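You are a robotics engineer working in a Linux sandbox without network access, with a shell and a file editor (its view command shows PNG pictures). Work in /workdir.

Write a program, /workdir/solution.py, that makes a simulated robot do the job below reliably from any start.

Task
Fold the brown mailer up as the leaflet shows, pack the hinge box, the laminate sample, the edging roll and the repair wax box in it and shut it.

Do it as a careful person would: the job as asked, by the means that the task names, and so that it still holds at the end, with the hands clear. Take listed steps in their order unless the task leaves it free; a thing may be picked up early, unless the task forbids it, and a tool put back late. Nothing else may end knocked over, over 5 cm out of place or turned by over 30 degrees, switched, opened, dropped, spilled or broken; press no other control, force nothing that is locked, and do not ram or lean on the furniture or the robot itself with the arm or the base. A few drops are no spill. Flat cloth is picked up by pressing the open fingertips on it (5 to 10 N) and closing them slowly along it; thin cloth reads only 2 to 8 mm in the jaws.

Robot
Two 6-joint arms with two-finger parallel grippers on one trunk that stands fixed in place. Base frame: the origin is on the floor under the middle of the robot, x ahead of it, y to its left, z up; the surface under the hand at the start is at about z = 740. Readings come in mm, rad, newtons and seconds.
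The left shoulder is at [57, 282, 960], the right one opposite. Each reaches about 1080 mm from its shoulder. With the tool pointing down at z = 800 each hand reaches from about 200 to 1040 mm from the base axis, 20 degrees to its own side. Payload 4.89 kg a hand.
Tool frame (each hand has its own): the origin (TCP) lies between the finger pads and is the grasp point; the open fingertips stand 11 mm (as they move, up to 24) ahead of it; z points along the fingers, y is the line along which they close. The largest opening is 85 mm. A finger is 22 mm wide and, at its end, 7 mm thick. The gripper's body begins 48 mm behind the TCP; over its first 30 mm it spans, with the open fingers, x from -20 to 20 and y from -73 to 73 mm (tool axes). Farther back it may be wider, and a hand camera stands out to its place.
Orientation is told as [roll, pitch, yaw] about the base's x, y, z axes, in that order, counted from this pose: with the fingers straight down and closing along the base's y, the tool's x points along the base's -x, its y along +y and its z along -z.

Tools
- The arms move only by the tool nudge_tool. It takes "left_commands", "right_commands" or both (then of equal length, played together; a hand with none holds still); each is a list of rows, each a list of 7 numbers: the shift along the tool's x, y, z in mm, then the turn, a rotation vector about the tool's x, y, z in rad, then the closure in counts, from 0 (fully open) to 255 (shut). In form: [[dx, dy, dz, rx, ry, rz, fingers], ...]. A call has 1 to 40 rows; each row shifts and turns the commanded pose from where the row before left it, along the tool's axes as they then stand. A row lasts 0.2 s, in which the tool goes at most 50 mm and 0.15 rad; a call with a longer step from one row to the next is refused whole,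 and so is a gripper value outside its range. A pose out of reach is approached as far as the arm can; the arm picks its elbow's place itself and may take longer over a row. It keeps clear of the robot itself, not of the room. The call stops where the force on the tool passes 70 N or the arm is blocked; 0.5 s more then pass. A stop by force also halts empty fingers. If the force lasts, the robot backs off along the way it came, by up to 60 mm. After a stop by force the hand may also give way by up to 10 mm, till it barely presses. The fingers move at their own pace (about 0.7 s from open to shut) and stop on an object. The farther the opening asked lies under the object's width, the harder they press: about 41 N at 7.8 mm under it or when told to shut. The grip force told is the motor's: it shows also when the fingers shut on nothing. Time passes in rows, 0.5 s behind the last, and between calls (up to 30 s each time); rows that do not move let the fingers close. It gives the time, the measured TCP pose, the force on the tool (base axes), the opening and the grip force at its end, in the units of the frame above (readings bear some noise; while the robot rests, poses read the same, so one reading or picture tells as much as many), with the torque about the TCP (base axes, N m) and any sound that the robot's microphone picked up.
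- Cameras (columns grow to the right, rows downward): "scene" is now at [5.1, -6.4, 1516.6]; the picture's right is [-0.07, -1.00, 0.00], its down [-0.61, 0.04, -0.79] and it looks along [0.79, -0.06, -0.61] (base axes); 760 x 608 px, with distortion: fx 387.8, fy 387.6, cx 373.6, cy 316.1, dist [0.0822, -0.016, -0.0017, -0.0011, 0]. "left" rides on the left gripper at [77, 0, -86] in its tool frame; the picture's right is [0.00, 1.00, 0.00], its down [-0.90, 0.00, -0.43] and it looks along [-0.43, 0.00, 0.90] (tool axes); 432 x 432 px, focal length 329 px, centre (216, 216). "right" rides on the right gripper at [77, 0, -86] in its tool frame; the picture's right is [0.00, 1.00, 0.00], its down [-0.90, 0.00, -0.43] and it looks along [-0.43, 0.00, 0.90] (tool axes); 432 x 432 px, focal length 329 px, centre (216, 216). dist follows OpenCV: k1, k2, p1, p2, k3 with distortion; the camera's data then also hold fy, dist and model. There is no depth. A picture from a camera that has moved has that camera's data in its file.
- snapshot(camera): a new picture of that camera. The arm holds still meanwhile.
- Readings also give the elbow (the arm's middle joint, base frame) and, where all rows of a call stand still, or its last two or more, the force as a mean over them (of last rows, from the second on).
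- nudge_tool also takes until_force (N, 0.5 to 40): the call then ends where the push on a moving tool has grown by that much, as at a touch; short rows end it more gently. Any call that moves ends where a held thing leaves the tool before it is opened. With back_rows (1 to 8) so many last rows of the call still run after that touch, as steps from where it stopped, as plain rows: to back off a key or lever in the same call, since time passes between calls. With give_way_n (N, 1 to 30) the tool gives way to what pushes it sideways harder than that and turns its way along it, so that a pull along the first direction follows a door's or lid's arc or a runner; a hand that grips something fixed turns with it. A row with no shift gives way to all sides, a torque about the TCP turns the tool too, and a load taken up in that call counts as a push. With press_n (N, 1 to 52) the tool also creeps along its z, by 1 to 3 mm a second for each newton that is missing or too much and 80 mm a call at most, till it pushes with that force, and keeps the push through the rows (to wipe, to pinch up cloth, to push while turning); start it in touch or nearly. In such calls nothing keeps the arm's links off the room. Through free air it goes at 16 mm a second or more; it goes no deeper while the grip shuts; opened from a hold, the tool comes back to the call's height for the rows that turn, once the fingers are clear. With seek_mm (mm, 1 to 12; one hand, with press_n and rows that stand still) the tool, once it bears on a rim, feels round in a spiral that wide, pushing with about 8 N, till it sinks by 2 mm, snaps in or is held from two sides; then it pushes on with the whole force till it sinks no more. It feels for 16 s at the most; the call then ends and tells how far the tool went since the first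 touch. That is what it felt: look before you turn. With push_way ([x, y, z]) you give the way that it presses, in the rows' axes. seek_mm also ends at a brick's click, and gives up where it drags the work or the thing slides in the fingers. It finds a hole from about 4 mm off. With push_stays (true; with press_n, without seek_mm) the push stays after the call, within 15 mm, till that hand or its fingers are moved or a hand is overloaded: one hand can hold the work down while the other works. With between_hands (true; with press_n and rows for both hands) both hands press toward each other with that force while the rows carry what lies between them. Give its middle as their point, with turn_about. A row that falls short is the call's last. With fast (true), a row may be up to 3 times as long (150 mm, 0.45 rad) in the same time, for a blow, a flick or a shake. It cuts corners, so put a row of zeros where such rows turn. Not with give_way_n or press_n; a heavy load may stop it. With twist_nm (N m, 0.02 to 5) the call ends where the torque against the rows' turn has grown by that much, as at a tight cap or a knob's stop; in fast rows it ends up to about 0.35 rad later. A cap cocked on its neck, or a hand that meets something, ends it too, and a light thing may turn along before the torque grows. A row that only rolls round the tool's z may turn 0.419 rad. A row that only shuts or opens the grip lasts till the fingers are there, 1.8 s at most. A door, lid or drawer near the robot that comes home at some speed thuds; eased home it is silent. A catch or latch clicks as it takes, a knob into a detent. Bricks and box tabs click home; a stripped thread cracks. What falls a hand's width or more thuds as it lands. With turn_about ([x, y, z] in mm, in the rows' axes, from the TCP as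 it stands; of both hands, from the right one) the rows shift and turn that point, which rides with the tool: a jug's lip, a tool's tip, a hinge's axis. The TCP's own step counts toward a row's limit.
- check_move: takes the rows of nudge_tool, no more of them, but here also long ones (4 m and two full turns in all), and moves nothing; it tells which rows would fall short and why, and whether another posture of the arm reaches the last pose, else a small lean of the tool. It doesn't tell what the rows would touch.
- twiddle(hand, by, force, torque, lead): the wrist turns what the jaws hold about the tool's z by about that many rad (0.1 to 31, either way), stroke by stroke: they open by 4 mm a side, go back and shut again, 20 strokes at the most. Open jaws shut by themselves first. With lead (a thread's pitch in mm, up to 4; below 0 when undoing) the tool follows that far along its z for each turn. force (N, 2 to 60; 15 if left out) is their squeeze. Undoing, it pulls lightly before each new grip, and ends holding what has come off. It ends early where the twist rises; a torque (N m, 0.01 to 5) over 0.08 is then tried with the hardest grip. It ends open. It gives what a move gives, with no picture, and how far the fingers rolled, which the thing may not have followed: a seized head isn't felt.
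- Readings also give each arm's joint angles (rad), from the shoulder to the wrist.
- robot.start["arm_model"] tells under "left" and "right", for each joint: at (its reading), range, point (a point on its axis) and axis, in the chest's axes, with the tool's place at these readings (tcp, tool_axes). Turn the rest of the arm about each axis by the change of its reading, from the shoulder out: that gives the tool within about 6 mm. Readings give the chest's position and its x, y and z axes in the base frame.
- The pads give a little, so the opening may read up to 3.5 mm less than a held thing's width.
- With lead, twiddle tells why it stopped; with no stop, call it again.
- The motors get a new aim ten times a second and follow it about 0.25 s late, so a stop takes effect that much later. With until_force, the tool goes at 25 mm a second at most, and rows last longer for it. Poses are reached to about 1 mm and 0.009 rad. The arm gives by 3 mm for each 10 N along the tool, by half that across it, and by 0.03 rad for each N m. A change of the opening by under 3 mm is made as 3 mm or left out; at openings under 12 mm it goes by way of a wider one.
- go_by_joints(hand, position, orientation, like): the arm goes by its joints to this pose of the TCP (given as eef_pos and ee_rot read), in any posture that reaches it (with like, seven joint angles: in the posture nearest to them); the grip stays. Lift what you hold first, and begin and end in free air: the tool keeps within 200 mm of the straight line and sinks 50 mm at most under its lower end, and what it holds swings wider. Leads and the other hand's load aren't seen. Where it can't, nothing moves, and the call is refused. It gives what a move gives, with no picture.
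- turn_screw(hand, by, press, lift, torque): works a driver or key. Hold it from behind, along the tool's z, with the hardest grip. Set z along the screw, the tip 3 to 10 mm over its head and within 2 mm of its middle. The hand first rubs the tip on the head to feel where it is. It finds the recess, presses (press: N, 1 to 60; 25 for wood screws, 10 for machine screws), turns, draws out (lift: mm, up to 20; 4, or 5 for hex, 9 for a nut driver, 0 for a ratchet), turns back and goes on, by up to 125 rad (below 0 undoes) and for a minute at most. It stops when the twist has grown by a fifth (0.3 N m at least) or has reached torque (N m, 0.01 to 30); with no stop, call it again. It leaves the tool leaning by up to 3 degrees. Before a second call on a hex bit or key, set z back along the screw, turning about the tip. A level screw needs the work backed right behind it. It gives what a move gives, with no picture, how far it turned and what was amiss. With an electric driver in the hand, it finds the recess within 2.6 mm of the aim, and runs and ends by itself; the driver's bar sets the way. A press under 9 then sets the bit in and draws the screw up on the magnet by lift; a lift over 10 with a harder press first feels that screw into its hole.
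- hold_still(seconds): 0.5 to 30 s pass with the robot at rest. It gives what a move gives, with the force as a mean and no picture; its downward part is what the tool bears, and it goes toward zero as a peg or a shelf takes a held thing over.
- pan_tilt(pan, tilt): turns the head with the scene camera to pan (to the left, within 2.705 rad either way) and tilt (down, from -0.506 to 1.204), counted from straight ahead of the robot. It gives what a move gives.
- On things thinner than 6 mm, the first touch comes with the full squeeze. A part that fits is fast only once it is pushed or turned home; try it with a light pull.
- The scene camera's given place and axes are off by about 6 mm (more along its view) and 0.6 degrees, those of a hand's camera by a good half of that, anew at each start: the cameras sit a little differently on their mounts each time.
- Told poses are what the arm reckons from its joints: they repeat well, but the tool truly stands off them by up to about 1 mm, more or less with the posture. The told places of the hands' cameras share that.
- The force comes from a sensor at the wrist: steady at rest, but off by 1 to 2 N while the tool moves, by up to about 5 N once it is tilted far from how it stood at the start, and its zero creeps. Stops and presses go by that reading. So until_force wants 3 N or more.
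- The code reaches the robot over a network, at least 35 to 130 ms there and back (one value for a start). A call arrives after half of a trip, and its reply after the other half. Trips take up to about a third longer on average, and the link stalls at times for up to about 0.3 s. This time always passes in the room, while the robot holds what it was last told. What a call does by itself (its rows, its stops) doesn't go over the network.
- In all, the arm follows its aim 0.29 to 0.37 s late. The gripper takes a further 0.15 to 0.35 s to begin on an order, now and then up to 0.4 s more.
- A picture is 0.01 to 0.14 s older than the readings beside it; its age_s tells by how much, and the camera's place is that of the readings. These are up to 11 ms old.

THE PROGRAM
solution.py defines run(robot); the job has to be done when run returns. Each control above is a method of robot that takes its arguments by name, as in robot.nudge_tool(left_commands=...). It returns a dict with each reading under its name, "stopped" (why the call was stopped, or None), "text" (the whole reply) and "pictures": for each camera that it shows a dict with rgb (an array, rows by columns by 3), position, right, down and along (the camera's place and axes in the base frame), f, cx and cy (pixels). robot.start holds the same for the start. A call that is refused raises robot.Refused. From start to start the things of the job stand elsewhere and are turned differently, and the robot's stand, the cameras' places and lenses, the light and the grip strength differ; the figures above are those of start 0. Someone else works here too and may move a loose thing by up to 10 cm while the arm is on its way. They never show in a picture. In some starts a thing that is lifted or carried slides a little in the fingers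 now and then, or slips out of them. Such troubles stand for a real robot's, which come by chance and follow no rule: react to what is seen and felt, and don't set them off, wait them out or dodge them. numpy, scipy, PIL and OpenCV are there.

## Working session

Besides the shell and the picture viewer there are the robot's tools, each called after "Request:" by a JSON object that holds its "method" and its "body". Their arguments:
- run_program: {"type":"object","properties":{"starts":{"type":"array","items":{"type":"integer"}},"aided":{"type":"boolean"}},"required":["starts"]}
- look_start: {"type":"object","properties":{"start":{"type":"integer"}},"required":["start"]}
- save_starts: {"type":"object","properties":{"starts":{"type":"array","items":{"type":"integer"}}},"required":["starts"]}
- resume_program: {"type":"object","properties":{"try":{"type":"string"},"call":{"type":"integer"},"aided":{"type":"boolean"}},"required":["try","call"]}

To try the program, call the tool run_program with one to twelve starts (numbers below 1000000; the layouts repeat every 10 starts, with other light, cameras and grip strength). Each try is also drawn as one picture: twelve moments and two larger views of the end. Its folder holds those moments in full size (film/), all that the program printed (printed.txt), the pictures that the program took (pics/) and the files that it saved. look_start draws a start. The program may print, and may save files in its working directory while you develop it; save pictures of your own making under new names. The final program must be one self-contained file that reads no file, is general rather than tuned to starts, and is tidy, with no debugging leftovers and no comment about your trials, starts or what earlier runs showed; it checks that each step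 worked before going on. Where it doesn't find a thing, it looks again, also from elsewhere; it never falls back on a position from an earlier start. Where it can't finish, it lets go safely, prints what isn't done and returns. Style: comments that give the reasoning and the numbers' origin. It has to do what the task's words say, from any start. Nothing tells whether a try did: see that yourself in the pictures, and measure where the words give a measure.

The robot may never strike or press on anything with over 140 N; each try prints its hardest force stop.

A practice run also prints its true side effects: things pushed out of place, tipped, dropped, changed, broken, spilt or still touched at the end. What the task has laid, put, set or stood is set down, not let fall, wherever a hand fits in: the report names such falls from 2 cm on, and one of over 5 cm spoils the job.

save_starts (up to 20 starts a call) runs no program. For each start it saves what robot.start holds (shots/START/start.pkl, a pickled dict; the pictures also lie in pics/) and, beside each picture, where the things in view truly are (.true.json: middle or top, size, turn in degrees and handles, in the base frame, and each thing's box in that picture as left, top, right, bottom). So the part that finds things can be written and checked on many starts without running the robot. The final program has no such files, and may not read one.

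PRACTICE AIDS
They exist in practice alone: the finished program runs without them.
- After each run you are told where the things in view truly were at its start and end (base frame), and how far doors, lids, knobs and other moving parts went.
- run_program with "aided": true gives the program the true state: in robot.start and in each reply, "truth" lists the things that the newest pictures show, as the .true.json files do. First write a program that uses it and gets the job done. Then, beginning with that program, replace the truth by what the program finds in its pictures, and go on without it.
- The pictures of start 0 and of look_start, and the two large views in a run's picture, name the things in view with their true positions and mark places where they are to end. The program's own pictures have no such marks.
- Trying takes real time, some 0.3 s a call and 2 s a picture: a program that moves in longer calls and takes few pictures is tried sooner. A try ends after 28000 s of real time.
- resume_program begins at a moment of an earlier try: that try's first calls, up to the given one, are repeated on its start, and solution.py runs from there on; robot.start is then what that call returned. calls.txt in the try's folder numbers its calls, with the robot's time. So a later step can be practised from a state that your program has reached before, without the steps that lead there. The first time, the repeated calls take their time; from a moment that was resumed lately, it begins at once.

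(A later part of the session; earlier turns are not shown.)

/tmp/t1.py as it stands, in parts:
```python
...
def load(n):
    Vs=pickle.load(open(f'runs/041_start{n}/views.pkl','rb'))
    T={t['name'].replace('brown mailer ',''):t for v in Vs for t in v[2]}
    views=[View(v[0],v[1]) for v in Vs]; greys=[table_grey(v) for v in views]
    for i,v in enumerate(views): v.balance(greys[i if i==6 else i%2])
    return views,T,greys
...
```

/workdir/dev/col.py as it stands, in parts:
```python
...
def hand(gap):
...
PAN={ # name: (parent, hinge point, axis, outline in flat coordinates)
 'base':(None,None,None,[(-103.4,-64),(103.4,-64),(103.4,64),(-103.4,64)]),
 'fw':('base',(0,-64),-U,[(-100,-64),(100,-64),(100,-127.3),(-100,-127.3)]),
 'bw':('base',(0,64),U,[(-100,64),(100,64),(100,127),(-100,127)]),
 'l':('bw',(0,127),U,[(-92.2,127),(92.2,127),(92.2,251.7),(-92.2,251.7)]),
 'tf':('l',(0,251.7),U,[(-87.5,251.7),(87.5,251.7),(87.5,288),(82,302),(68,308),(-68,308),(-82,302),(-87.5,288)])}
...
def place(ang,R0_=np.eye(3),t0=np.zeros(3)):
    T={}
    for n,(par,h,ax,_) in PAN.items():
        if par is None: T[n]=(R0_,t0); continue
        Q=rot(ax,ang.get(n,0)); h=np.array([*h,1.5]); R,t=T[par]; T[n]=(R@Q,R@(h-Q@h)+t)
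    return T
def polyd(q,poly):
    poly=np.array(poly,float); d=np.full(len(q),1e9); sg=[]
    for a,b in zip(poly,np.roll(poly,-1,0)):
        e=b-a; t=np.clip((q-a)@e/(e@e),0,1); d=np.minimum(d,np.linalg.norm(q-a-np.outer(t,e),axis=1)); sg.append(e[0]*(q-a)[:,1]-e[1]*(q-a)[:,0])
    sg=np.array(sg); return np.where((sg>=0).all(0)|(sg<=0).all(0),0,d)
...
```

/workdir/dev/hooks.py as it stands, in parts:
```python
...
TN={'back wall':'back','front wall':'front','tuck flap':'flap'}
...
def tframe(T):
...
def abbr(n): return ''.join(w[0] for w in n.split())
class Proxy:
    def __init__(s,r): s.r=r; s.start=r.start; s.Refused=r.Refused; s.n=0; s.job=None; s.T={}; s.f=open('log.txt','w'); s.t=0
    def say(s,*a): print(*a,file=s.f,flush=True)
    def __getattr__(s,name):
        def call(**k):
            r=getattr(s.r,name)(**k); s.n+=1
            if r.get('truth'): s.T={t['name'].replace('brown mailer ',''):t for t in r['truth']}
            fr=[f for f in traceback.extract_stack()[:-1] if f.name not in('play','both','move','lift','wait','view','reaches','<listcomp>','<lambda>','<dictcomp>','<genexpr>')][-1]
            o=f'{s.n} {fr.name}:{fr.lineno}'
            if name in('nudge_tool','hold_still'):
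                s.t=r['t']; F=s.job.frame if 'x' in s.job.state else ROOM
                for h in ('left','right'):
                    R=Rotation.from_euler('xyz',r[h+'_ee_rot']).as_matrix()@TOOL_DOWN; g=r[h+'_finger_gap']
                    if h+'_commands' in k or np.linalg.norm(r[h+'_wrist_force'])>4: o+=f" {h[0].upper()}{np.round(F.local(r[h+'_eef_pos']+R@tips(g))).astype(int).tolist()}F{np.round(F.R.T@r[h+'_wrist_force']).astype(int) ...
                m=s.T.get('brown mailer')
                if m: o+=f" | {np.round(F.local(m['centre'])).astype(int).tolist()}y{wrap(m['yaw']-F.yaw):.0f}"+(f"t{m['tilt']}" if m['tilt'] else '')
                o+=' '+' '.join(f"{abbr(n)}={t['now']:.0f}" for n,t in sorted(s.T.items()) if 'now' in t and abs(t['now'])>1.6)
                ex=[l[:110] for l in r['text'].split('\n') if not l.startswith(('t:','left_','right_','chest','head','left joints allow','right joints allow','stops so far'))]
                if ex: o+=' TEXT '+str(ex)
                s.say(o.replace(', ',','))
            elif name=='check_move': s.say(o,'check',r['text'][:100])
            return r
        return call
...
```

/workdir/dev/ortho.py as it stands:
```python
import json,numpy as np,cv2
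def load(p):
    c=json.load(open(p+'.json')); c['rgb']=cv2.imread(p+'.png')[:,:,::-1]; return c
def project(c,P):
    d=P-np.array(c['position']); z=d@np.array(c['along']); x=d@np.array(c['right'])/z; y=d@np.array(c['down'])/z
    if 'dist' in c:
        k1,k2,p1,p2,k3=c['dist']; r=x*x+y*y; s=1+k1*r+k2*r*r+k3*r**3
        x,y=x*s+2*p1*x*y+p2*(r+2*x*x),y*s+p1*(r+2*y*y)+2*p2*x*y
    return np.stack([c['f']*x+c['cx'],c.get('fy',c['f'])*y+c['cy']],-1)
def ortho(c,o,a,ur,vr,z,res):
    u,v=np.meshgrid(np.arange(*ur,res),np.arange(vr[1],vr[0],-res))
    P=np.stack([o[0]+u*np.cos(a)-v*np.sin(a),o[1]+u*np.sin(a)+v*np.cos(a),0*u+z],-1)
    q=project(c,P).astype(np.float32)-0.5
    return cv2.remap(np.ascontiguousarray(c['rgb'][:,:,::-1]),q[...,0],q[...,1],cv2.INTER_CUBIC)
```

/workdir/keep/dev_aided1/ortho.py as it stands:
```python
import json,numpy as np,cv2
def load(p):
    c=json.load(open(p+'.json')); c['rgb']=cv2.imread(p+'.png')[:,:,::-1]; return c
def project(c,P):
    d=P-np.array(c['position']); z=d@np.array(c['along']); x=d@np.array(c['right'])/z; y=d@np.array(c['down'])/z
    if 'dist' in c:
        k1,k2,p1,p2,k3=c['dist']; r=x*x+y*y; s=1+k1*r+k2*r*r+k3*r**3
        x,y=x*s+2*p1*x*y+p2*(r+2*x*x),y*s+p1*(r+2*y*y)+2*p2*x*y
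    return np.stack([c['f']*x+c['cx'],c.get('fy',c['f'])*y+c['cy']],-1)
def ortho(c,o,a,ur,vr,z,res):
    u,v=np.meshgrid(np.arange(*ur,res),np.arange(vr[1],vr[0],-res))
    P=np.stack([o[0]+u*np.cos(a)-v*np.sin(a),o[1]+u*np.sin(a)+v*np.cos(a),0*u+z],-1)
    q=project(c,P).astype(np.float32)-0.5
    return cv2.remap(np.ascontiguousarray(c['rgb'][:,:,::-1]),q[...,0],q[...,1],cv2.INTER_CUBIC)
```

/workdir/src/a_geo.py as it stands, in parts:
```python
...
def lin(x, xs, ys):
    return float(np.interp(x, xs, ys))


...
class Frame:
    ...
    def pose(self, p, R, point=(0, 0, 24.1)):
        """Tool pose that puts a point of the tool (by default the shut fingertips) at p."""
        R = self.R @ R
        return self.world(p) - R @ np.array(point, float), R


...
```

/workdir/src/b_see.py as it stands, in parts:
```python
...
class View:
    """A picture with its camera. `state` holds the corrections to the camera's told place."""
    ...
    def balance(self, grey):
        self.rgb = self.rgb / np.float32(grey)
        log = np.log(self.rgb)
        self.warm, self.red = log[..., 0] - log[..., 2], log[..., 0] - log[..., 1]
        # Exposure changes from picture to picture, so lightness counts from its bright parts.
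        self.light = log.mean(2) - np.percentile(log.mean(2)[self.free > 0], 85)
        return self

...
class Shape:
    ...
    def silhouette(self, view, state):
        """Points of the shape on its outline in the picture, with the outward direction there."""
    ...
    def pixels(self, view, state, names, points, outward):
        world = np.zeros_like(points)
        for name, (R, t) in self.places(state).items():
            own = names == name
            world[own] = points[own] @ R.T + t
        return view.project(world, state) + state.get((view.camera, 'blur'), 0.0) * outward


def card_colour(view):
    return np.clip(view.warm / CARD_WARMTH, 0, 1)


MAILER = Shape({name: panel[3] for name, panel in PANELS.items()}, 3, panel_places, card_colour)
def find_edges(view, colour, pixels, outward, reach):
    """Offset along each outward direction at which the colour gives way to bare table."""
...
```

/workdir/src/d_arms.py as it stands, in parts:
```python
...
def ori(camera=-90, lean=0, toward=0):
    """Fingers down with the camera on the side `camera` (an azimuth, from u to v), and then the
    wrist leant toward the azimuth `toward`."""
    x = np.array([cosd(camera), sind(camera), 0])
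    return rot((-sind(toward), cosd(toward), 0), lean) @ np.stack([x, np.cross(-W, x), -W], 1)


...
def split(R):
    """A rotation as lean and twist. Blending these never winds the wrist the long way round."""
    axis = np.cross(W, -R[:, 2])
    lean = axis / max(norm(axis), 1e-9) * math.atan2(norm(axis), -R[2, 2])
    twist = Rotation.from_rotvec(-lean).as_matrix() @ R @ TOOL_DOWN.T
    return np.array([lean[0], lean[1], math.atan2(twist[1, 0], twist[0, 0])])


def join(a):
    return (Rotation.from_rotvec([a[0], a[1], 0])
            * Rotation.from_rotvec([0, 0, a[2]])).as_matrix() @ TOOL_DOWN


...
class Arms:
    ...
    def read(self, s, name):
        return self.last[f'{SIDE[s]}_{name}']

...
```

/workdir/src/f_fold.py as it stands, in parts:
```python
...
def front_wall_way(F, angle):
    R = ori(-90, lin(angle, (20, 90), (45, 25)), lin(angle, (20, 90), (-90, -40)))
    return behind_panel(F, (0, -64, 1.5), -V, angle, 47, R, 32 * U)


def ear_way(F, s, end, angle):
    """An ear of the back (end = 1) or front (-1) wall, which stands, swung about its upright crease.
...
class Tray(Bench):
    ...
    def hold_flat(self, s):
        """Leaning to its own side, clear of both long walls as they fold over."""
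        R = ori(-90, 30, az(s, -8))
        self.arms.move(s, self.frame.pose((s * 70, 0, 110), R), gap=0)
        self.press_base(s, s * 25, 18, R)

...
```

```bash
cd /workdir; sed -n '/step back/,$p' runs/043_start1/log.txt | cut -c1-190 | head -32; echo; sed -n '/step back/,/step rbe/p' runs/043_start0/log.txt | cut -c1-190; grep "## look" runs/043_start0/log.txt | cut -c1-230
```

```text
#### step back after call 78
79 fold_back_wall:1043 L[0,-113,12]F[0,1,0] R[174,198,128]F[0,-1,-1] | [-2,-1,2]y1 
80 fold_back_wall:1045 L[0,-108,-22]F[0,1,1] | [-2,-4,16]y1t21 fw=-2
81 fold_back_wall:1047 R[105,199,11]F[0,0,-1] | [-1,-5,16]y1t20 fw=-2
82 fold_back_wall:1049 L[0,-114,13]F[0,1,-1] | [-2,-4,13]y1t16 
83 fold_back_wall:1050 L[-1,-11,43]F[0,1,0] | [-2,-4,12]y1t16 
84 fold_back_wall:1051 L[-1,-11,20]F[0,1,0] | [-2,-4,12]y1t16 
85 press_base:1003 L[-1,-11,17]F[0,2,2] | [-2,-4,12]y1t15 rlw=2
86 press_base:1004 L[-1,-10,10]F[-5,14,42] | [-2,-3,1]y1 bw=12 l=4 rlw=30
87 fold_back_wall:1053 L[-1,-11,10]F[-5,11,42] R[74,198,12]F[7,1,-1] | [-3,-4,1]y2 bw=12 l=6 rlw=55
88 t=128 ## look frame err [2.4, 4.1] -1.3 at [-2.6, -2.0] 0.6 bw=0/12 l=0/6 rlw=0/55
89 fold_back_wall:1056 L[1,-8,10]F[-5,8,41] R[41,22,27]F[0,15,40] | [0,-1,1]y-1 bw=153 lbe=-45 l=-40 rbe=-45 rlw=34
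90 crease:1035 L[1,-8,10]F[-5,8,41] R[42,19,21]F[1,8,39] | [0,-1,1]y-1 bw=162 lbe=-79 l=-52 rbe=-79 rlw=34
91 crease:1036 L[1,-8,10]F[-5,8,41] R[42,19,21]F[1,8,38] | [0,-1,1]y-1 bw=162 lbe=-79 l=-53 rbe=-79 rlw=34
92 fold_back_wall:1059 L[1,-8,10]F[-6,6,43] R[72,100,130]F[-1,0,0] | [1,-1,1]y-1 bw=103 lbe=-44 l=-26 rbe=-44 rlw=32
93 fold_back_wall:1060 L[1,-8,10]F[-6,7,43] R[182,110,150]F[-1,0,-1] | [1,-1,1]y-1 bw=90 lbe=-44 l=-26 rbe=-44 rlw=32
94 fold_back_wall:1061 L[1,-10,12]F[0,2,-1] | [1,-3,1]y-1 bw=89 lbe=-44 l=-26 rbe=-44 rlw=32
95 fold_back_wall:1061 L[1,-10,97]F[0,2,-1] | [1,-3,1]y-1 bw=89 lbe=-44 l=-26 rbe=-44 rlw=32
96 fold_back_wall:1062 R[220,20,198]F[-1,0,0] | [1,-3,1]y-1 bw=89 lbe=-44 l=-26 rbe=-44 rlw=32
97 stand_by:1022 R[220,-11,158]F[0,0,0] | [1,-3,1]y-1 bw=89 lbe=-44 l=-26 rbe=-44 rlw=32
99 t=158 ## look frame err [-0.3, 2.9] 0.4 at [-2.2, -4.9] 0.2 bw=92/89 lbe=0/-44 l=0/-26 rbe=0/-44 rlw=0/32
#### step hold after call 99
100 hold_flat:1012 L[-70,-1,109]F[0,1,0] | [0,0,1]y-0 bw=89 lbe=-44 l=-26 rlw=32
101 press_base:1003 L[-25,16,13]F[0,1,1] | [0,0,1]y-0 bw=89 lbe=-44 l=-26 rlw=32
102 press_base:1004 L[-25,16,3]F[-2,4,36] | [0,0,1]y-0 bw=89 lbe=-44 l=-26 rlw=32
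104 t=164 ## look frame err [-0.0, 0.1] 0.2 at [-2.2, -5.0] 0.0 bw=92/89 lbe=0/-44 l=0/-26 rlw=0/32
#### step front after call 104
105 fold_front_wall:1069 L[-25,16,3]F[-2,3,37] R[33,-151,-27]F[-1,0,-1] | [0,0,1]y-0 bw=89 lbe=-44 l=-26
106 fold_front_wall:1070 L[-24,18,5]F[2,0,8]g6/0 R[32,-30,35]F[0,-2,3] | [0,5,1]y2 bw=88 fw=138 lbe=-44 lfe=-9 l=-26 rfe=-9 TEXT ['stopped in row 29 (left hand): the force on the tool passed
107 fold_front_wall:1070 L[-25,18,3]F[-2,4,35]g1/3 | [0,5,1]y2 bw=88 fw=137 lbe=-44 lfe=-8 l=-26 rfe=-8
Traceback (most recent call last):
  File "solution.py", line 1253, in run

#### step back after call 62
63 fold_back_wall:1043 L[0,-112,12]F[0,1,2] R[175,199,128]F[0,3,0] | [-1,1,1]y-0 
64 fold_back_wall:1045 L[0,-107,-22]F[0,1,2] | [-1,-3,16]y-0t21 fw=-2
65 fold_back_wall:1047 R[105,200,11]F[0,3,0] | [-1,-3,16]y-0t21 fw=-2
66 fold_back_wall:1049 L[-1,-112,12]F[0,1,1] | [-2,-4,12]y-0t15 
67 fold_back_wall:1050 L[-1,-11,43]F[-1,1,2] | [-3,-4,12]y1t15 
68 fold_back_wall:1051 L[-1,-10,20]F[0,1,2] | [-3,-4,12]y1t15 
69 press_base:1003 L[-1,-10,16]F[-1,2,3] | [-3,-4,12]y1t15 rlw=2
70 press_base:1004 L[0,-9,9]F[-4,12,45] R[105,199,11]F[1,4,-1] | [-3,-3,1]y1 bw=12 l=4 rlw=29
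71 fold_back_wall:1053 L[-1,-10,9]F[-4,9,45] R[75,199,11]F[7,3,-1] | [-3,-4,1]y1 bw=11 l=6 rlw=54
72 t=97 ## look frame err [3.4, 3.9] -0.9 at [-4.9, -1.5] 0.1 bw=0/11 l=0/6 rlw=0/54
73 fold_back_wall:1056 L[2,-7,9]F[-4,7,44] R[42,24,27]F[3,16,41] | [0,-1,1]y-0 bw=153 lbe=-45 l=-40 rbe=-45 rlw=34
74 crease:1035 L[2,-7,9]F[-4,7,44] R[42,21,21]F[4,11,40] | [0,-1,1]y-0 bw=162 lbe=-79 l=-52 rbe=-79 rlw=34
75 crease:1036 L[2,-7,9]F[-5,7,44] R[42,21,21]F[4,11,40] | [0,-1,1]y-0 bw=162 lbe=-79 l=-53 rbe=-79 rlw=34
76 fold_back_wall:1059 L[3,-7,9]F[-4,6,45] R[73,100,131]F[1,3,0] | [0,-1,1]y-0 bw=102 lbe=-44 l=-23 rbe=-44 rlw=34
77 fold_back_wall:1060 L[3,-7,9]F[-5,6,45] R[182,111,150]F[-1,2,0] | [0,-1,1]y-0 bw=90 lbe=-44 l=-23 rbe=-44 rlw=34
78 fold_back_wall:1061 L[3,-7,11]F[-1,1,2] | [0,-1,1]y-0 bw=90 lbe=-44 l=-23 rbe=-44 rlw=34
79 fold_back_wall:1061 L[3,-8,97]F[0,1,2] | [0,-1,1]y-0 bw=90 lbe=-44 l=-23 rbe=-44 rlw=34
80 fold_back_wall:1062 R[220,20,198]F[0,3,0] | [0,-1,1]y-0 bw=90 lbe=-44 l=-23 rbe=-44 rlw=34
81 stand_by:1022 R[220,-9,158]F[-1,1,0] | [0,-1,1]y-0 bw=90 lbe=-44 l=-23 rbe=-44 rlw=34
83 t=127 ## look frame err [-0.0, 1.4] 0.3 at [-4.9, -3.0] -0.2 bw=92/90 lbe=0/-44 l=0/-23 rbe=0/-44 rlw=0/34
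#### step hold after call 83
84 hold_flat:1012 L[-71,-1,108]F[0,0,0] | [0,0,1]y0 bw=90 lbe=-44 l=-23 rlw=34
85 press_base:1003 L[-25,18,13]F[1,1,0] | [0,0,1]y0 bw=90 lbe=-44 l=-23 rlw=34
86 press_base:1004 L[-25,17,4]F[0,3,39] | [0,-1,1]y0 bw=90 lbe=-44 l=-23 rlw=34
88 t=132 ## look frame err [-0.2, 0.6] 0.0 at [-4.7, -3.6] -0.2 bw=92/90 lbe=0/-44 l=0/-23 rlw=0/34
#### step front after call 88
89 fold_front_wall:1069 L[-26,18,4]F[0,2,40] R[33,-150,-27]F[-3,1,1] | [0,0,1]y0 bw=90 lbe=-44 l=-23
90 fold_front_wall:1070 L[-26,18,4]F[1,4,39] R[32,-22,17]F[-1,-20,25] | [0,1,1]y0 bw=90 fw=162 lbe=-44 lfe=-79 l=-23 rfe=-76
91 crease:1036 L[-26,19,4]F[1,6,38] R[32,-21,17]F[-1,-19,24] | [0,1,1]y0 bw=90 fw=162 lbe=-44 lfe=-79 l=-23 rfe=-77
92 fold_front_wall:1073 L[-25,19,4]F[0,4,39] R[32,-84,44]F[-2,1,0] | [0,1,1]y0 bw=90 fw=94 lbe=-44 lfe=-44 l=-23 rfe=-42
93 fold_front_wall:1074 L[-25,19,4]F[0,4,40] R[33,-94,114]F[-1,1,0] | [0,1,1]y0 bw=90 fw=94 lbe=-44 lfe=-44 l=-23 rfe=-42
94 stand_by:1022 L[-25,19,4]F[0,3,39] R[221,-10,158]F[-1,0,0] | [0,1,1]y0 bw=90 fw=94 lbe=-44 lfe=-44 l=-23 rlw=34
96 t=152 ## look frame err [-0.1, -0.8] -0.5 at [-4.6, -2.8] 0.3 bw=92/90 fw=92/94 lbe=0/-44 lfe=0/-44 l=0/-23 rlw=0/34
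#### step rbe after call 96
72 t=97 ## look frame err [3.4, 3.9] -0.9 at [-4.9, -1.5] 0.1 bw=0/11 l=0/6 rlw=0/54
83 t=127 ## look frame err [-0.0, 1.4] 0.3 at [-4.9, -3.0] -0.2 bw=92/90 lbe=0/-44 l=0/-23 rbe=0/-44 rlw=0/34
88 t=132 ## look frame err [-0.2, 0.6] 0.0 at [-4.7, -3.6] -0.2 bw=92/90 lbe=0/-44 l=0/-23 rlw=0/34
96 t=152 ## look frame err [-0.1, -0.8] -0.5 at [-4.6, -2.8] 0.3 bw=92/90 fw=92/94 lbe=0/-44 lfe=0/-44 l=0/-23 rlw=0/34
104 t=174 ## look frame err [-0.0, 0.0] 0.0 at [-4.6, -2.8] 0.2 bw=92/83 fw=92/94 lbe=0/-44 lfe=0/-44 l=0/-23 rbe=90/87 rlw=0/34
112 t=190 ## look frame err [0.0, 0.1] -0.1 at [-4.6, -2.9] 0.3 bw=92/83 fw=92/84 lbe=0/-44 lfe=0/-44 l=0/-23 rbe=90/87 rfe=90/88
120 t=200 ## look frame err [0.7, 0.7] -0.0 at [-5.3, -3.6] 0.3 bw=92/83 fw=92/84 lbe=0/-44 l=0/-23 rbe=90/87 rfe=90/88 rlw=0/34
128 t=222 ## look frame err [0.5, -0.0] 0.1 at [-5.8, -3.5] 0.2 bw=92/80 fw=92/84 lbe=90/86 l=0/-23 rbe=90/87 rfe=90/88 rlw=0/34
136 t=238 ## look frame err [0.0, 0.0] 0.0 at [-5.8, -3.5] 0.2 bw=92/80 fw=92/84 lbe=90/86 lfe=90/88 l=0/-24 rbe=90/87 rfe=90/88 rlw=0/34
145 t=253 ## look frame err [0.1, 0.1] -0.1 at [-5.9, -3.6] 0.3 bw=92/92 fw=92/92 lbe=90/86 lfe=90/88 l=0/-20 rbe=90/87 rfe=90/88 rlw=0/34
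167 t=293 ## look frame err [-0.1, -0.6] 0.1 at [-5.8, -3.0] 0.1 bw=92/90 fw=92/91 liw=90/86 low=90/90 lwt=90/93 l=0/-20 rbe=90/87 rfe=90/88 rlw=0/34
175 t=304 ## look frame err [-1.1, -0.0] -0.1 at [-4.7, -3.0] 0.2 bw=92/90 fw=92/91 liw=90/86 low=90/90 lwt=90/93 l=0/-20 rbe=90/87 rfe=90/88 rlw=0/34
203 t=356 ## look frame err [-1.7, -4.2] -0.4 at [-3.1, 44.2] 0.6 liw=90/86 low=90/90 lwt=90/93 l=0/-26 riw=90/86 rlw=0/-4 row=90/90 rwt=90/94
```

```bash
cd /workdir && ls runs/043_start1/film runs/043_start1/pics | tail -22 | tr '\n' ' '; grep -n "^10[5-7]" runs/043_start1/calls.txt; cat runs/043_start1/printed.txt | tail -5
```

```text
085_left.json 085_left.png 087_right.json 087_right.png 088_left.json 088_left.png 091_scene.json 091_scene.png 092_right.json 092_right.png 093_left.json 093_left.png 105_scene.json 105_scene.png 118_right.json 118_right.png 119_scene.json 119_scene.png 123_right.json 123_right.png 124_scene.json 124_scene.png 105:105 167.0 s nudge_tool
106:106 173.3 s nudge_tool
107:107 174.7 s nudge_tool
TROUBLE front the arm was stopped: stopped in row 29 (left hand): the force on the tool passed its limit at 70 N (the readings are from after the stop); the commanded pose is now the measured one
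```

View /workdir/runs/043_start1/film.png

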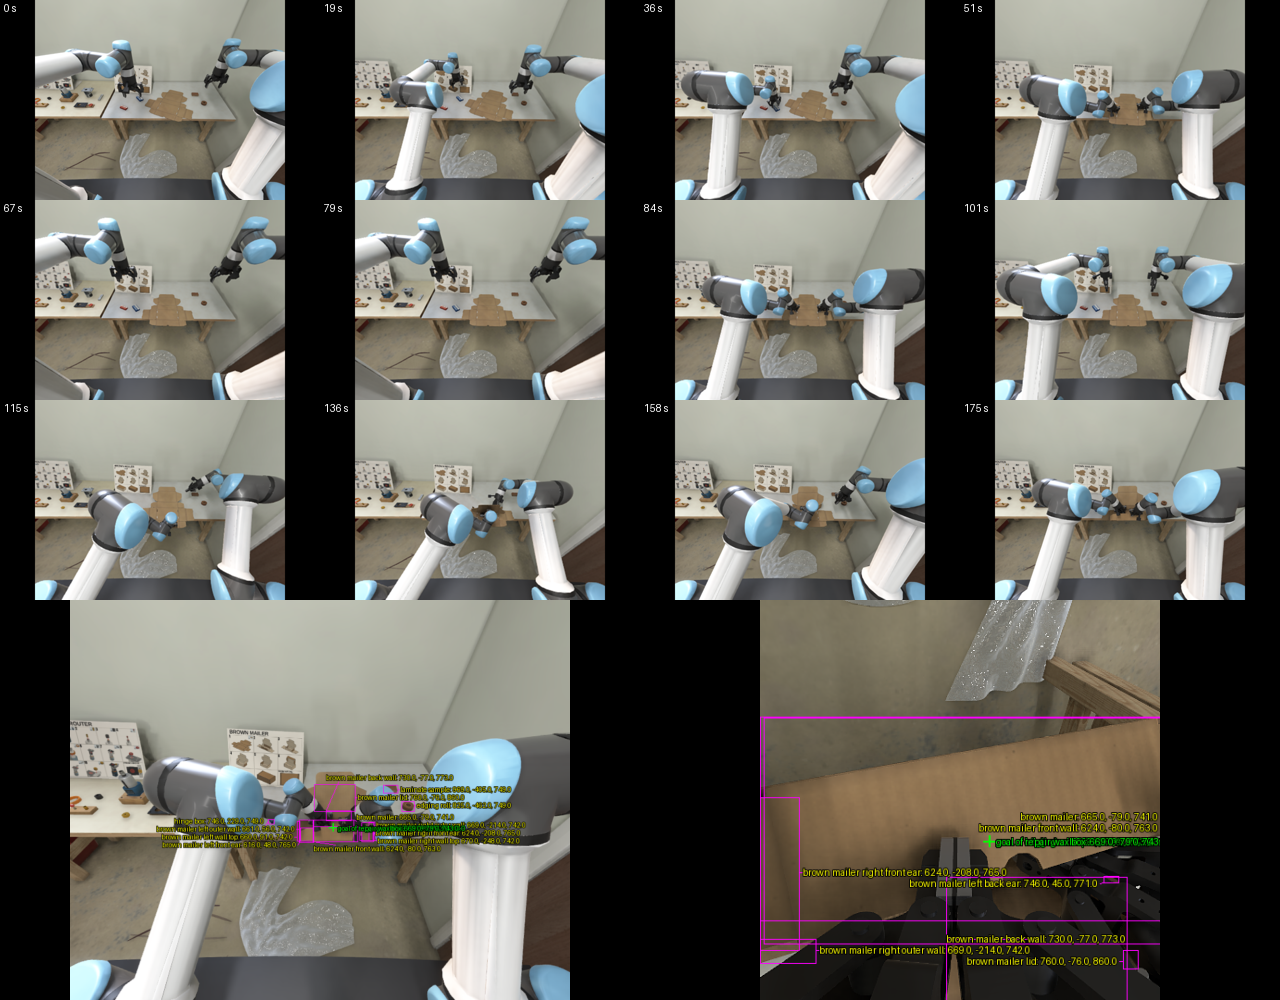

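```bash
cd /workdir && sed -n '60,200p' dev/col.py; cat > /tmp/c1.py <<'E'
import sys; sys.path.insert(0,'dev')
import col
exec(''.join(open(f).read() for f in sorted(__import__('glob').glob('src/*.py'))))
F=Frame(0,0,0)
def cloud(pose,gap=0): return {k:P@pose[1].T+pose[0]-F.o for k,P in col.hand(gap).items()}
def hh(a,b):
    return min((round(cKDTree(P).query(Q)[0].min(),1),k,m) for k,P in a.items() for m,Q in b.items())
def hp(a,ang,skip=()):
    out=[]
    for n,(R,t) in col.place(ang).items():
        if n in skip: continue
        for k,P in a.items():
            q=(P-t)@R; d=np.hypot(col.polyd(q[:,:2],col.PAN[n][3]),np.maximum(abs(q[:,2]-1.5)-1.5,0)); out.append((round(d.min(),1),n,k))
    return sorted(out)[:2]
if __name__=='__main__':
  L=cloud(F.pose((-25,16,4),ori(-90,30,188)))
  for a in (90,105,120,130,140,150,160):
    print(a,hh(L,cloud(front_wall_way(F,a))),hp(L,{'fw':a,'bw':90,'l':-25,'lfe':-lin(a,(130,140,153,162),(0,10,45,79))},('base',)))
E
python3 /tmp/c1.py | sed 's/np.float64//g'; grep -n "fw180\|fw90" runs/03[0-3]*/printed.txt | cut -c1-200
```

```text
    p,R=pose; return {k:(P@R.T+p-F.o)@F.R for k,P in hand(gap).items()}
def clear(F,pose,ang,gap=0,lim=12,T=None):
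    T=T or place(ang); out=[]
    for k,P in pts(F,pose,gap).items():
        for n,(R,t) in T.items():
            q=(P-t)@R; m=np.abs(q[:,2]-1.5)<lim+2
            if not m.any(): continue
            d=np.hypot(polyd(q[m,:2],PAN[n][3]),q[m,2]-1.5).min()-1.5
            if d<lim: out.append(f'{k}-{n}:{d:.0f}')
        if P[:,2].min()<lim: out.append(f'{k}-table:{P[:,2].min():.0f}')
    return ' '.join(out)
def arm(h,pose,q=None):
    q,ok=ARMS[h].ik(*pose,q); t,R,P,A=ARMS[h].fk(q)
    caps=[(P[2],P[3],45),(P[3]+unit(P[3]-P[4])*15,P[4],45),(P[4]+unit(P[4]-P[5])*15,P[5],45),(P[5]-R[:,2]*15,t-R[:,2]*100,42)]
    return q,ok,caps
def capd(c1,c2):
    best=1e9
    for a,b,r in c1:
        A=np.linspace(a,b,15)
        for c,d,s in c2: best=min(best,np.linalg.norm(A[:,None]-np.linspace(c,d,15),axis=2).min()-r-s)
    return best
def hands(F,pl,pr,gl=0,gr=0):
    from scipy.spatial import cKDTree
    A=np.vstack(list(pts(F,pl,gl).values()));B=np.vstack(list(pts(F,pr,gr).values()))
    return cKDTree(A).query(B[::3])[0].min()
def report(F,h,pose,ang,gap=0,tag='',q=None,T=None):
    q,ok,caps=arm(h,pose,q); ymin=min(min(a[1],b[1])-r for a,b,r in caps); zmin=min(min(a[2],b[2])-r for a,b,r in caps)
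    print(tag,'ok' if ok else 'NOIK',f'elb{q[2]:.2f} w2 {q[4]:.2f} w3 {q[5]:.2f} mg{ARMS[h].margin(q).min():.2f} y{ymin:.0f} z{zmin-740:.0f}',clear(F,pose,ang,gap,T=T)); return q
def draw(F,items,ang,name='/tmp/v.png',T=None):
    T=T or place(ang); ims=[]
    for ex,ey,oy in ((U,V,330),(U,W,520),(V,W,520)):
        im=np.full((600,640,3),255,np.uint8); f=lambda P:np.stack([320+1.2*P@ex,oy+30-1.2*P@ey],-1).astype(np.int32)
        for pose,gap in items:
            for (k,P),c in zip(pts(F,pose,gap).items(),[(0,0,255),(0,120,0),(90,90,90),(170,170,170),(255,120,0)]):
                for x,y in f(P):
                    if 0<=x<640 and 0<=y<600: im[y,x]=c
        for n,(R,t) in T.items(): cv2.polylines(im,[f(np.array([[u,v,1.5] for u,v in PAN[n][3]])@R.T+t)],True,(30,90,160),1)
        ims.append(im)
    cv2.imwrite(name,np.hstack(ims))
90 ((70.2), 'cam', 'link') [((11.5), 'llw', 'body'), ((12.2), 'l', 'body')]
105 ((68.3), 'link', 'link') [((11.5), 'llw', 'body'), ((12.2), 'l', 'body')]
120 ((56.7), 'link', 'link') [((11.5), 'llw', 'body'), ((12.2), 'l', 'body')]
130 ((49.6), 'link', 'link') [((11.5), 'llw', 'body'), ((12.2), 'l', 'body')]
140 ((43.2), 'link', 'link') [((7.8), 'fw', 'link'), ((11.5), 'llw', 'body')]
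150 ((37.8), 'link', 'link') [((2.4), 'fw', 'link'), ((11.0), 'fw', 'pad')]
160 ((33.6), 'link', 'link') [((5.7), 'fw', 'link'), ((7.4), 'fw', 'pad')]
```

```bash
cd /workdir && cat > /tmp/c2.py <<'E'
exec(open('/tmp/c1.py').read().split("if __name__")[0])
import itertools
RP=[np.vstack(list(cloud(p).values()))[::5] for p in [front_wall_way(F,a) for a in (90,140,165)]+[ear_way(F,1,e,a) for e in (1,-1) for a in (90,130,162)]]
tree=cKDTree(np.vstack(RP))
res=[]
for u,v,lean,tw,cam in itertools.product((-25,-35),(20,24,28),(25,32),(180,188,195),(-90,-100,-80)):
    L=cloud(F.pose((u,v-2,4),ori(cam,lean,tw))); L={k:P[::2] for k,P in L.items()}
    f=min(hp(L,{'fw':a,'lfe':-lin(a,(130,140,153,162),(0,10,45,79))},[n for n in col.PAN if n not in('fw','lfe')])[0] for a in (140,146,152,157,162))
    b=hp(L,{'bw':92,'l':-23,'lbe':-44},[n for n in col.PAN if n not in('bw','l','llw','lbe')])[0]
    h=tree.query(np.vstack(list(L.values()))[::3])[0].min()
    res.append((min(f[0],b[0]+4),u,v,lean,tw,cam,f,b,round(h)))
for r in sorted(res)[::-1][:12]: print(r)
E
python3 /tmp/c2.py | sed 's/np.float64//g'; sed -n '/step lroll/,/step swap2/p' runs/043_start0/log.txt | cut -c1-200;  sed -n '/step rroll/,$p' runs/043_start0/log.txt | cut -c1-200 | tail -17
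```

```text
((10.7), -25, 28, 25, 195, -80, ((10.7), 'fw', 'link'), ((7.3), 'llw', 'body'), 20)
((10.7), -35, 28, 25, 195, -80, ((10.7), 'fw', 'link'), ((7.3), 'llw', 'body'), 25)
((9.9), -25, 24, 25, 195, -100, ((9.9), 'fw', 'link'), ((8.7), 'l', 'body'), 10)
((9.9), -35, 24, 25, 195, -100, ((9.9), 'fw', 'link'), ((8.7), 'l', 'body'), 20)
((9.4), -25, 28, 25, 195, -90, ((11.8), 'fw', 'link'), ((5.4), 'l', 'body'), 11)
((9.4), -35, 28, 25, 195, -90, ((11.8), 'fw', 'link'), ((5.4), 'llw', 'body'), 20)
((9.0), -25, 28, 25, 195, -100, ((13.5), 'fw', 'link'), ((5.0), 'l', 'body'), 11)
((9.0), -35, 28, 25, 195, -100, ((11.7), 'lfe', 'cam'), ((5.0), 'l', 'body'), 21)
((8.9), -25, 28, 32, 195, -90, ((8.9), 'fw', 'link'), ((5.8), 'llw', 'body'), 21)
((8.9), -25, 24, 25, 188, -80, ((9.4), 'fw', 'link'), ((4.9), 'l', 'body'), 21)
((8.9), -35, 28, 32, 195, -90, ((8.9), 'fw', 'link'), ((5.8), 'llw', 'body'), 31)
((8.9), -35, 24, 25, 188, -80, ((9.4), 'fw', 'link'), ((4.9), 'l', 'body'), 27)
#### step lroll after call 145
146 roll_side:1119 L[-153,-100,-29]F[0,1,3] R[23,14,3]F[1,-1,37] | [0,0,1]y-0 bw=92 fw=92 lbe=86 lfe=88 l=-20 rbe=87 rfe=88
147 roll_side:1120 L[-153,-60,-29]F[0,1,2] R[23,14,3]F[2,0,36] | [0,0,1]y-0 bw=92 fw=92 lbe=86 lfe=88 l=-20 rbe=87 rfe=88
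148 roll_side:1121 L[-115,-61,45]F[-2,1,2] R[23,14,3]F[2,1,36] | [0,0,1]y-0 bw=90 fw=92 lbe=89 lfe=90 low=86 l=-20 rbe=87 rfe=88
149 roll_side:1122 L[-142,-23,110]F[0,-1,1] R[23,14,3]F[1,0,36] | [0,0,1]y-0 bw=90 fw=92 lbe=89 lfe=89 liw=3 low=76 lwt=3 rbe=87 rfe=88
150 roll_side:1124 L[-143,-22,114]F[1,0,0]g55/0 R[23,14,3]F[2,0,36] | [0,0,1]y-0 bw=90 fw=92 lbe=89 lfe=90 liw=4 low=87 lwt=4 rbe=87 rfe=88
151 roll_side:1125 L[-87,-22,65]F[0,-2,5]g55/0 R[23,14,3]F[2,1,36] | [0,0,1]y-0 bw=90 fw=92 lbe=90 lfe=90 liw=26 low=90 lwt=68 rbe=87 rfe=88
152 roll_side:1127 L[-99,-8,15]F[4,-2,0]g12/1 R[23,14,3]F[2,0,36] | [0,0,1]y-0 bw=90 fw=91 lbe=90 lfe=90 liw=107 low=90 lwt=70 l=-20 rbe=87 rfe=88
153 roll_side:1131 L[-100,-8,15]F[5,-1,0]g9/27 R[23,14,3]F[2,0,36] | [0,0,1]y-0 bw=90 fw=91 lbe=90 lfe=90 liw=111 low=90 lwt=69 l=-20 rbe=87 rfe=88
154 roll_side:1133 L[-100,-8,14]F[0,-9,31]g9/28 R[23,14,3]F[1,2,35] | [0,0,1]y-0 bw=90 fw=91 lbe=90 lfe=90 liw=110 low=90 lwt=70 l=-20 rbe=87 rfe=88
155 roll_side:1133 L[-100,-8,13]F[-1,-12,39]g9/28 R[23,14,3]F[1,3,34] | [0,0,1]y-0 bw=90 fw=91 lbe=90 lfe=90 liw=101 low=90 lwt=80 l=-20 rbe=87 rfe=88
156 roll_side:1133 L[-100,-6,2]F[0,-4,28]g9/15 R[23,14,3]F[2,2,35] | [0,1,1]y-0 bw=90 fw=91 lbe=90 lfe=90 liw=100 low=90 lwt=81 l=-20 rbe=87 rfe=88 TEXT ['heard: click,click']
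157 roll_side:1136 L[-100,-6,2]F[1,-1,5]g9/15 R[23,14,3]F[2,1,36] | [0,1,1]y-0 bw=90 fw=91 lbe=90 lfe=90 liw=100 low=90 lwt=81 l=-20 rbe=87 rfe=88
158 let_wall_go:1145 L[-100,-6,3]F[1,0,0]g24/0 R[23,14,3]F[2,1,36] | [0,1,1]y-0 bw=90 fw=91 lbe=90 lfe=90 liw=100 low=90 lwt=80 l=-20 rbe=87 rfe=88
159 let_wall_go:1146 L[-100,-7,6]F[1,0,0]g24/0 R[23,14,3]F[2,0,36] | [0,1,1]y-0 bw=90 fw=91 lbe=90 lfe=90 liw=100 low=90 lwt=80 l=-20 rbe=87 rfe=88
160 let_wall_go:1146 L[-100,-7,100]F[1,0,0]g24/0 R[23,14,3]F[2,1,36] | [0,1,1]y-0 bw=90 fw=91 lbe=90 lfe=90 liw=100 low=90 lwt=80 rbe=87 rfe=88
161 flatten_top:1151 L[-99,-16,83]F[1,0,1] R[23,14,3]F[2,1,36] | [0,1,1]y-0 bw=90 fw=91 lbe=90 lfe=90 liw=100 low=90 lwt=80 rbe=87 rfe=88
162 flatten_top:1152 L[-98,-15,65]F[-1,-7,35] R[23,14,3]F[1,2,35] | [0,1,1]y-0 bw=90 fw=91 lbe=90 lfe=90 liw=86 low=90 lwt=94 rbe=87 rfe=88
163 flatten_top:1153 L[-98,-16,67]F[0,0,0] R[23,14,3]F[2,1,36] | [0,1,1]y-0 bw=90 fw=91 lbe=90 lfe=90 liw=86 low=90 lwt=93 rbe=87 rfe=88
164 flatten_top:1153 L[-98,-16,113]F[1,0,0] R[22,14,3]F[1,1,36] | [0,1,1]y-0 bw=90 fw=91 lbe=90 lfe=90 liw=86 low=90 lwt=93 rbe=87 rfe=88
165 stand_by:1022 L[-220,-11,157]F[1,0,0] R[23,14,3]F[0,1,36] | [0,1,1]y-0 bw=90 fw=91 lbe=90 lfe=90 liw=86 low=90 lwt=93 l=-20 rbe=87 rfe=88
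167 t=293 ## look frame err [-0.1, -0.6] 0.1 at [-5.8, -3.0] 0.1 bw=92/90 fw=92/91 liw=90/86 low=90/90 lwt=90/93 l=0/-20 rbe=90/87 rfe=90/88 rlw=0/34
#### step swap2 after call 167
185 roll_side:1127 L[-22,12,3]F[0,2,34] R[97,-7,17]F[-7,-7,8]g18/18 | [1,1,1]y1 bw=88 fw=91 liw=86 low=90 lwt=93 l=-26 rbe=90 rfe=90 riw=94 row=89 rwt=77
186 roll_side:1131 L[-22,12,3]F[0,2,34] R[101,-7,18]F[-5,-4,7]g10/22 | [1,1,1]y1 bw=87 fw=91 liw=86 low=90 lwt=93 l=-26 rbe=90 rfe=90 riw=109 row=90 rwt=71
187 roll_side:1133 L[-22,12,3]F[0,3,33] R[101,-6,14]F[-1,-10,31]g10/23 | [1,1,1]y1 bw=88 fw=91 liw=86 low=90 lwt=93 l=-26 rbe=90 rfe=90 riw=99 row=90 rwt=82 TEXT ['heard: click,click']
188 roll_side:1136 L[-22,12,3]F[-1,2,34] R[101,-6,13]F[-3,-6,4]g10/22 | [1,1,1]y1 bw=89 fw=91 liw=86 low=90 lwt=93 l=-26 rbe=90 rfe=90 riw=98 row=90 rwt=82
189 slide_in:1158 L[-22,11,6]F[1,1,0] | [1,3,2]y1 bw=89 fw=91 liw=86 low=90 lwt=93 l=-26 rbe=90 rfe=90 riw=98 row=90 rwt=82
190 slide_in:1158 L[-22,11,111]F[0,0,0] | [1,3,2]y-0 bw=89 fw=91 liw=86 lwt=93 l=-26 rbe=90 rfe=90 riw=98 row=90 rwt=82
191 stand_by:1022 L[-220,-12,158]F[1,0,0] | [1,3,2]y-0 bw=89 fw=91 lwt=93 l=-26 rbe=90 rfe=90 riw=98 rlw=-4 row=90 rwt=82
192 slide_in:1161 R[101,39,13]F[-1,-3,3]g10/22 | [2,46,1]y1 bw=89 fw=91 liw=86 lwt=93 l=-26 rbe=90 rfe=90 riw=98 rlw=-4 row=90 rwt=82
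193 let_wall_go:1145 R[102,-4,13]F[-1,-1,0]g24/0 | [1,3,1]y1 bw=89 fw=91 liw=86 lwt=93 l=-26 rbe=90 rfe=90 riw=97 rlw=-4 row=90 rwt=82
194 let_wall_go:1146 R[103,-2,16]F[-1,0,-1]g24/0 | [1,3,1]y1 bw=89 fw=91 lwt=93 l=-26 rbe=90 rfe=90 riw=97 rlw=-4 row=90 rwt=82
195 let_wall_go:1146 R[102,-3,111]F[-1,0,0]g24/0 | [1,3,1]y1 bw=89 fw=91 lwt=93 l=-26 rbe=90 rfe=90 riw=97 rlw=-4 row=90 rwt=82
196 flatten_top:1151 R[100,-13,83]F[-1,0,0] | [1,3,1]y1 bw=89 fw=91 lwt=93 l=-26 rbe=90 rfe=90 riw=97 rlw=-4 row=90 rwt=82
197 flatten_top:1152 R[99,-13,65]F[0,-9,33] | [1,3,2]y1 bw=89 fw=91 lwt=93 l=-26 rbe=90 rfe=90 riw=86 rlw=-4 row=90 rwt=94
198 flatten_top:1153 R[100,-11,67]F[0,0,-1] | [2,4,1]y1 bw=89 fw=91 lwt=93 l=-26 rbe=90 rfe=90 riw=86 rlw=-4 row=90 rwt=94
199 flatten_top:1153 R[100,-11,113]F[-1,0,-1] | [2,4,1]y1 bw=89 fw=91 lwt=93 l=-26 rbe=90 rfe=90 riw=86 rlw=-4 row=90 rwt=94
200 stand_by:1022 R[221,-9,158]F[-1,1,0] | [2,4,1]y1 liw=86 low=90 lwt=93 l=-26 rbe=90 rfe=90 riw=86 rlw=-4 row=90 rwt=94
203 t=356 ## look frame err [-1.7, -4.2] -0.4 at [-3.1, 44.2] 0.6 liw=90/86 low=90/90 lwt=90/93 l=0/-26 riw=90/86 rlw=0/-4 row=90/90 rwt=90/94
```

```bash
cd /workdir && sed -i 's/R = ori(-90, 30, az(s, -8))/R = ori(az(s, -95), 28, az(s, -14))/; s/self.press_base(s, s \* 25, 18, R)/self.press_base(s, s * 32, 26, R)/' src/f_fold.py && cat > dev/off.py <<'E'
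import glob,pickle,os
exec(''.join(open(f).read() for f in sorted(glob.glob('/workdir/src/*.py'))))
_h=open('/workdir/dev/hooks.py').read(); exec(_h[:_h.index('class Proxy')])
def lv(f):
    cam,pic,last,state,grey,table,T=pickle.load(open(f,'rb'))
    v=View(cam,pic,last[cam+'_finger_gap'] if cam!='scene' else 0).balance(grey[cam]); v.last=last
    return v,state,table,T
def tstate(state,T):
    F=tframe(T); s=dict(state)
    if F: s.update(x=F.x,y=F.y,yaw=F.yaw)
    s.update({TN.get(n,n):t['now'] for n,t in T.items() if 'now' in t}); return s
def overlay(v,state,k=1):
    im=cv2.resize(v.picture['rgb'][...,::-1],None,fx=k,fy=k,interpolation=cv2.INTER_CUBIC); fr=cv2.resize(v.free,None,fx=k,fy=k)
    im[fr<.5]=(im[fr<.5]*0.6+(0,0,70)).astype(np.uint8)
    nm,pt,o=MAILER.silhouette(v,state)
    if len(nm):
        px=MAILER.pixels(v,state,nm,pt,o); off,g=find_edges(v,card_colour(v),px,o,3)
        for p,a in zip(px,g): cv2.circle(im,tuple(np.round((p+.5)*k-.5).astype(int)),1,(0,255,0) if a else (255,0,255),-1)
    return im
def tile(ims,n):
    h=max(i.shape[0] for i in ims); w=max(i.shape[1] for i in ims); ims=[np.pad(i,((0,h-i.shape[0]),(0,w-i.shape[1]),(0,0))) for i in ims]
    while len(ims)%n: ims.append(0*ims[0])
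    cv2.imwrite('/tmp/s.png',np.vstack([np.hstack(ims[k:k+n]) for k in range(0,len(ims),n)]))
E
cat > /tmp/t5.py <<'E'
exec(open('/workdir/dev/off.py').read())
ims=[]
for n in (72,82,83,95,96,111,112,135,136,166,167,174,175,201,202,203):
    v,st,tab,T=lv(f'runs/043_start0/v{n:03d}.pkl'); s=tstate(st,T)
    ims.append(overlay(v,s,2)[300:660,560:992] if v.camera=='scene' else overlay(v,s)[:360])
tile(ims,4)
E
python3 /tmp/t5.py
```

```text
(no output)
```

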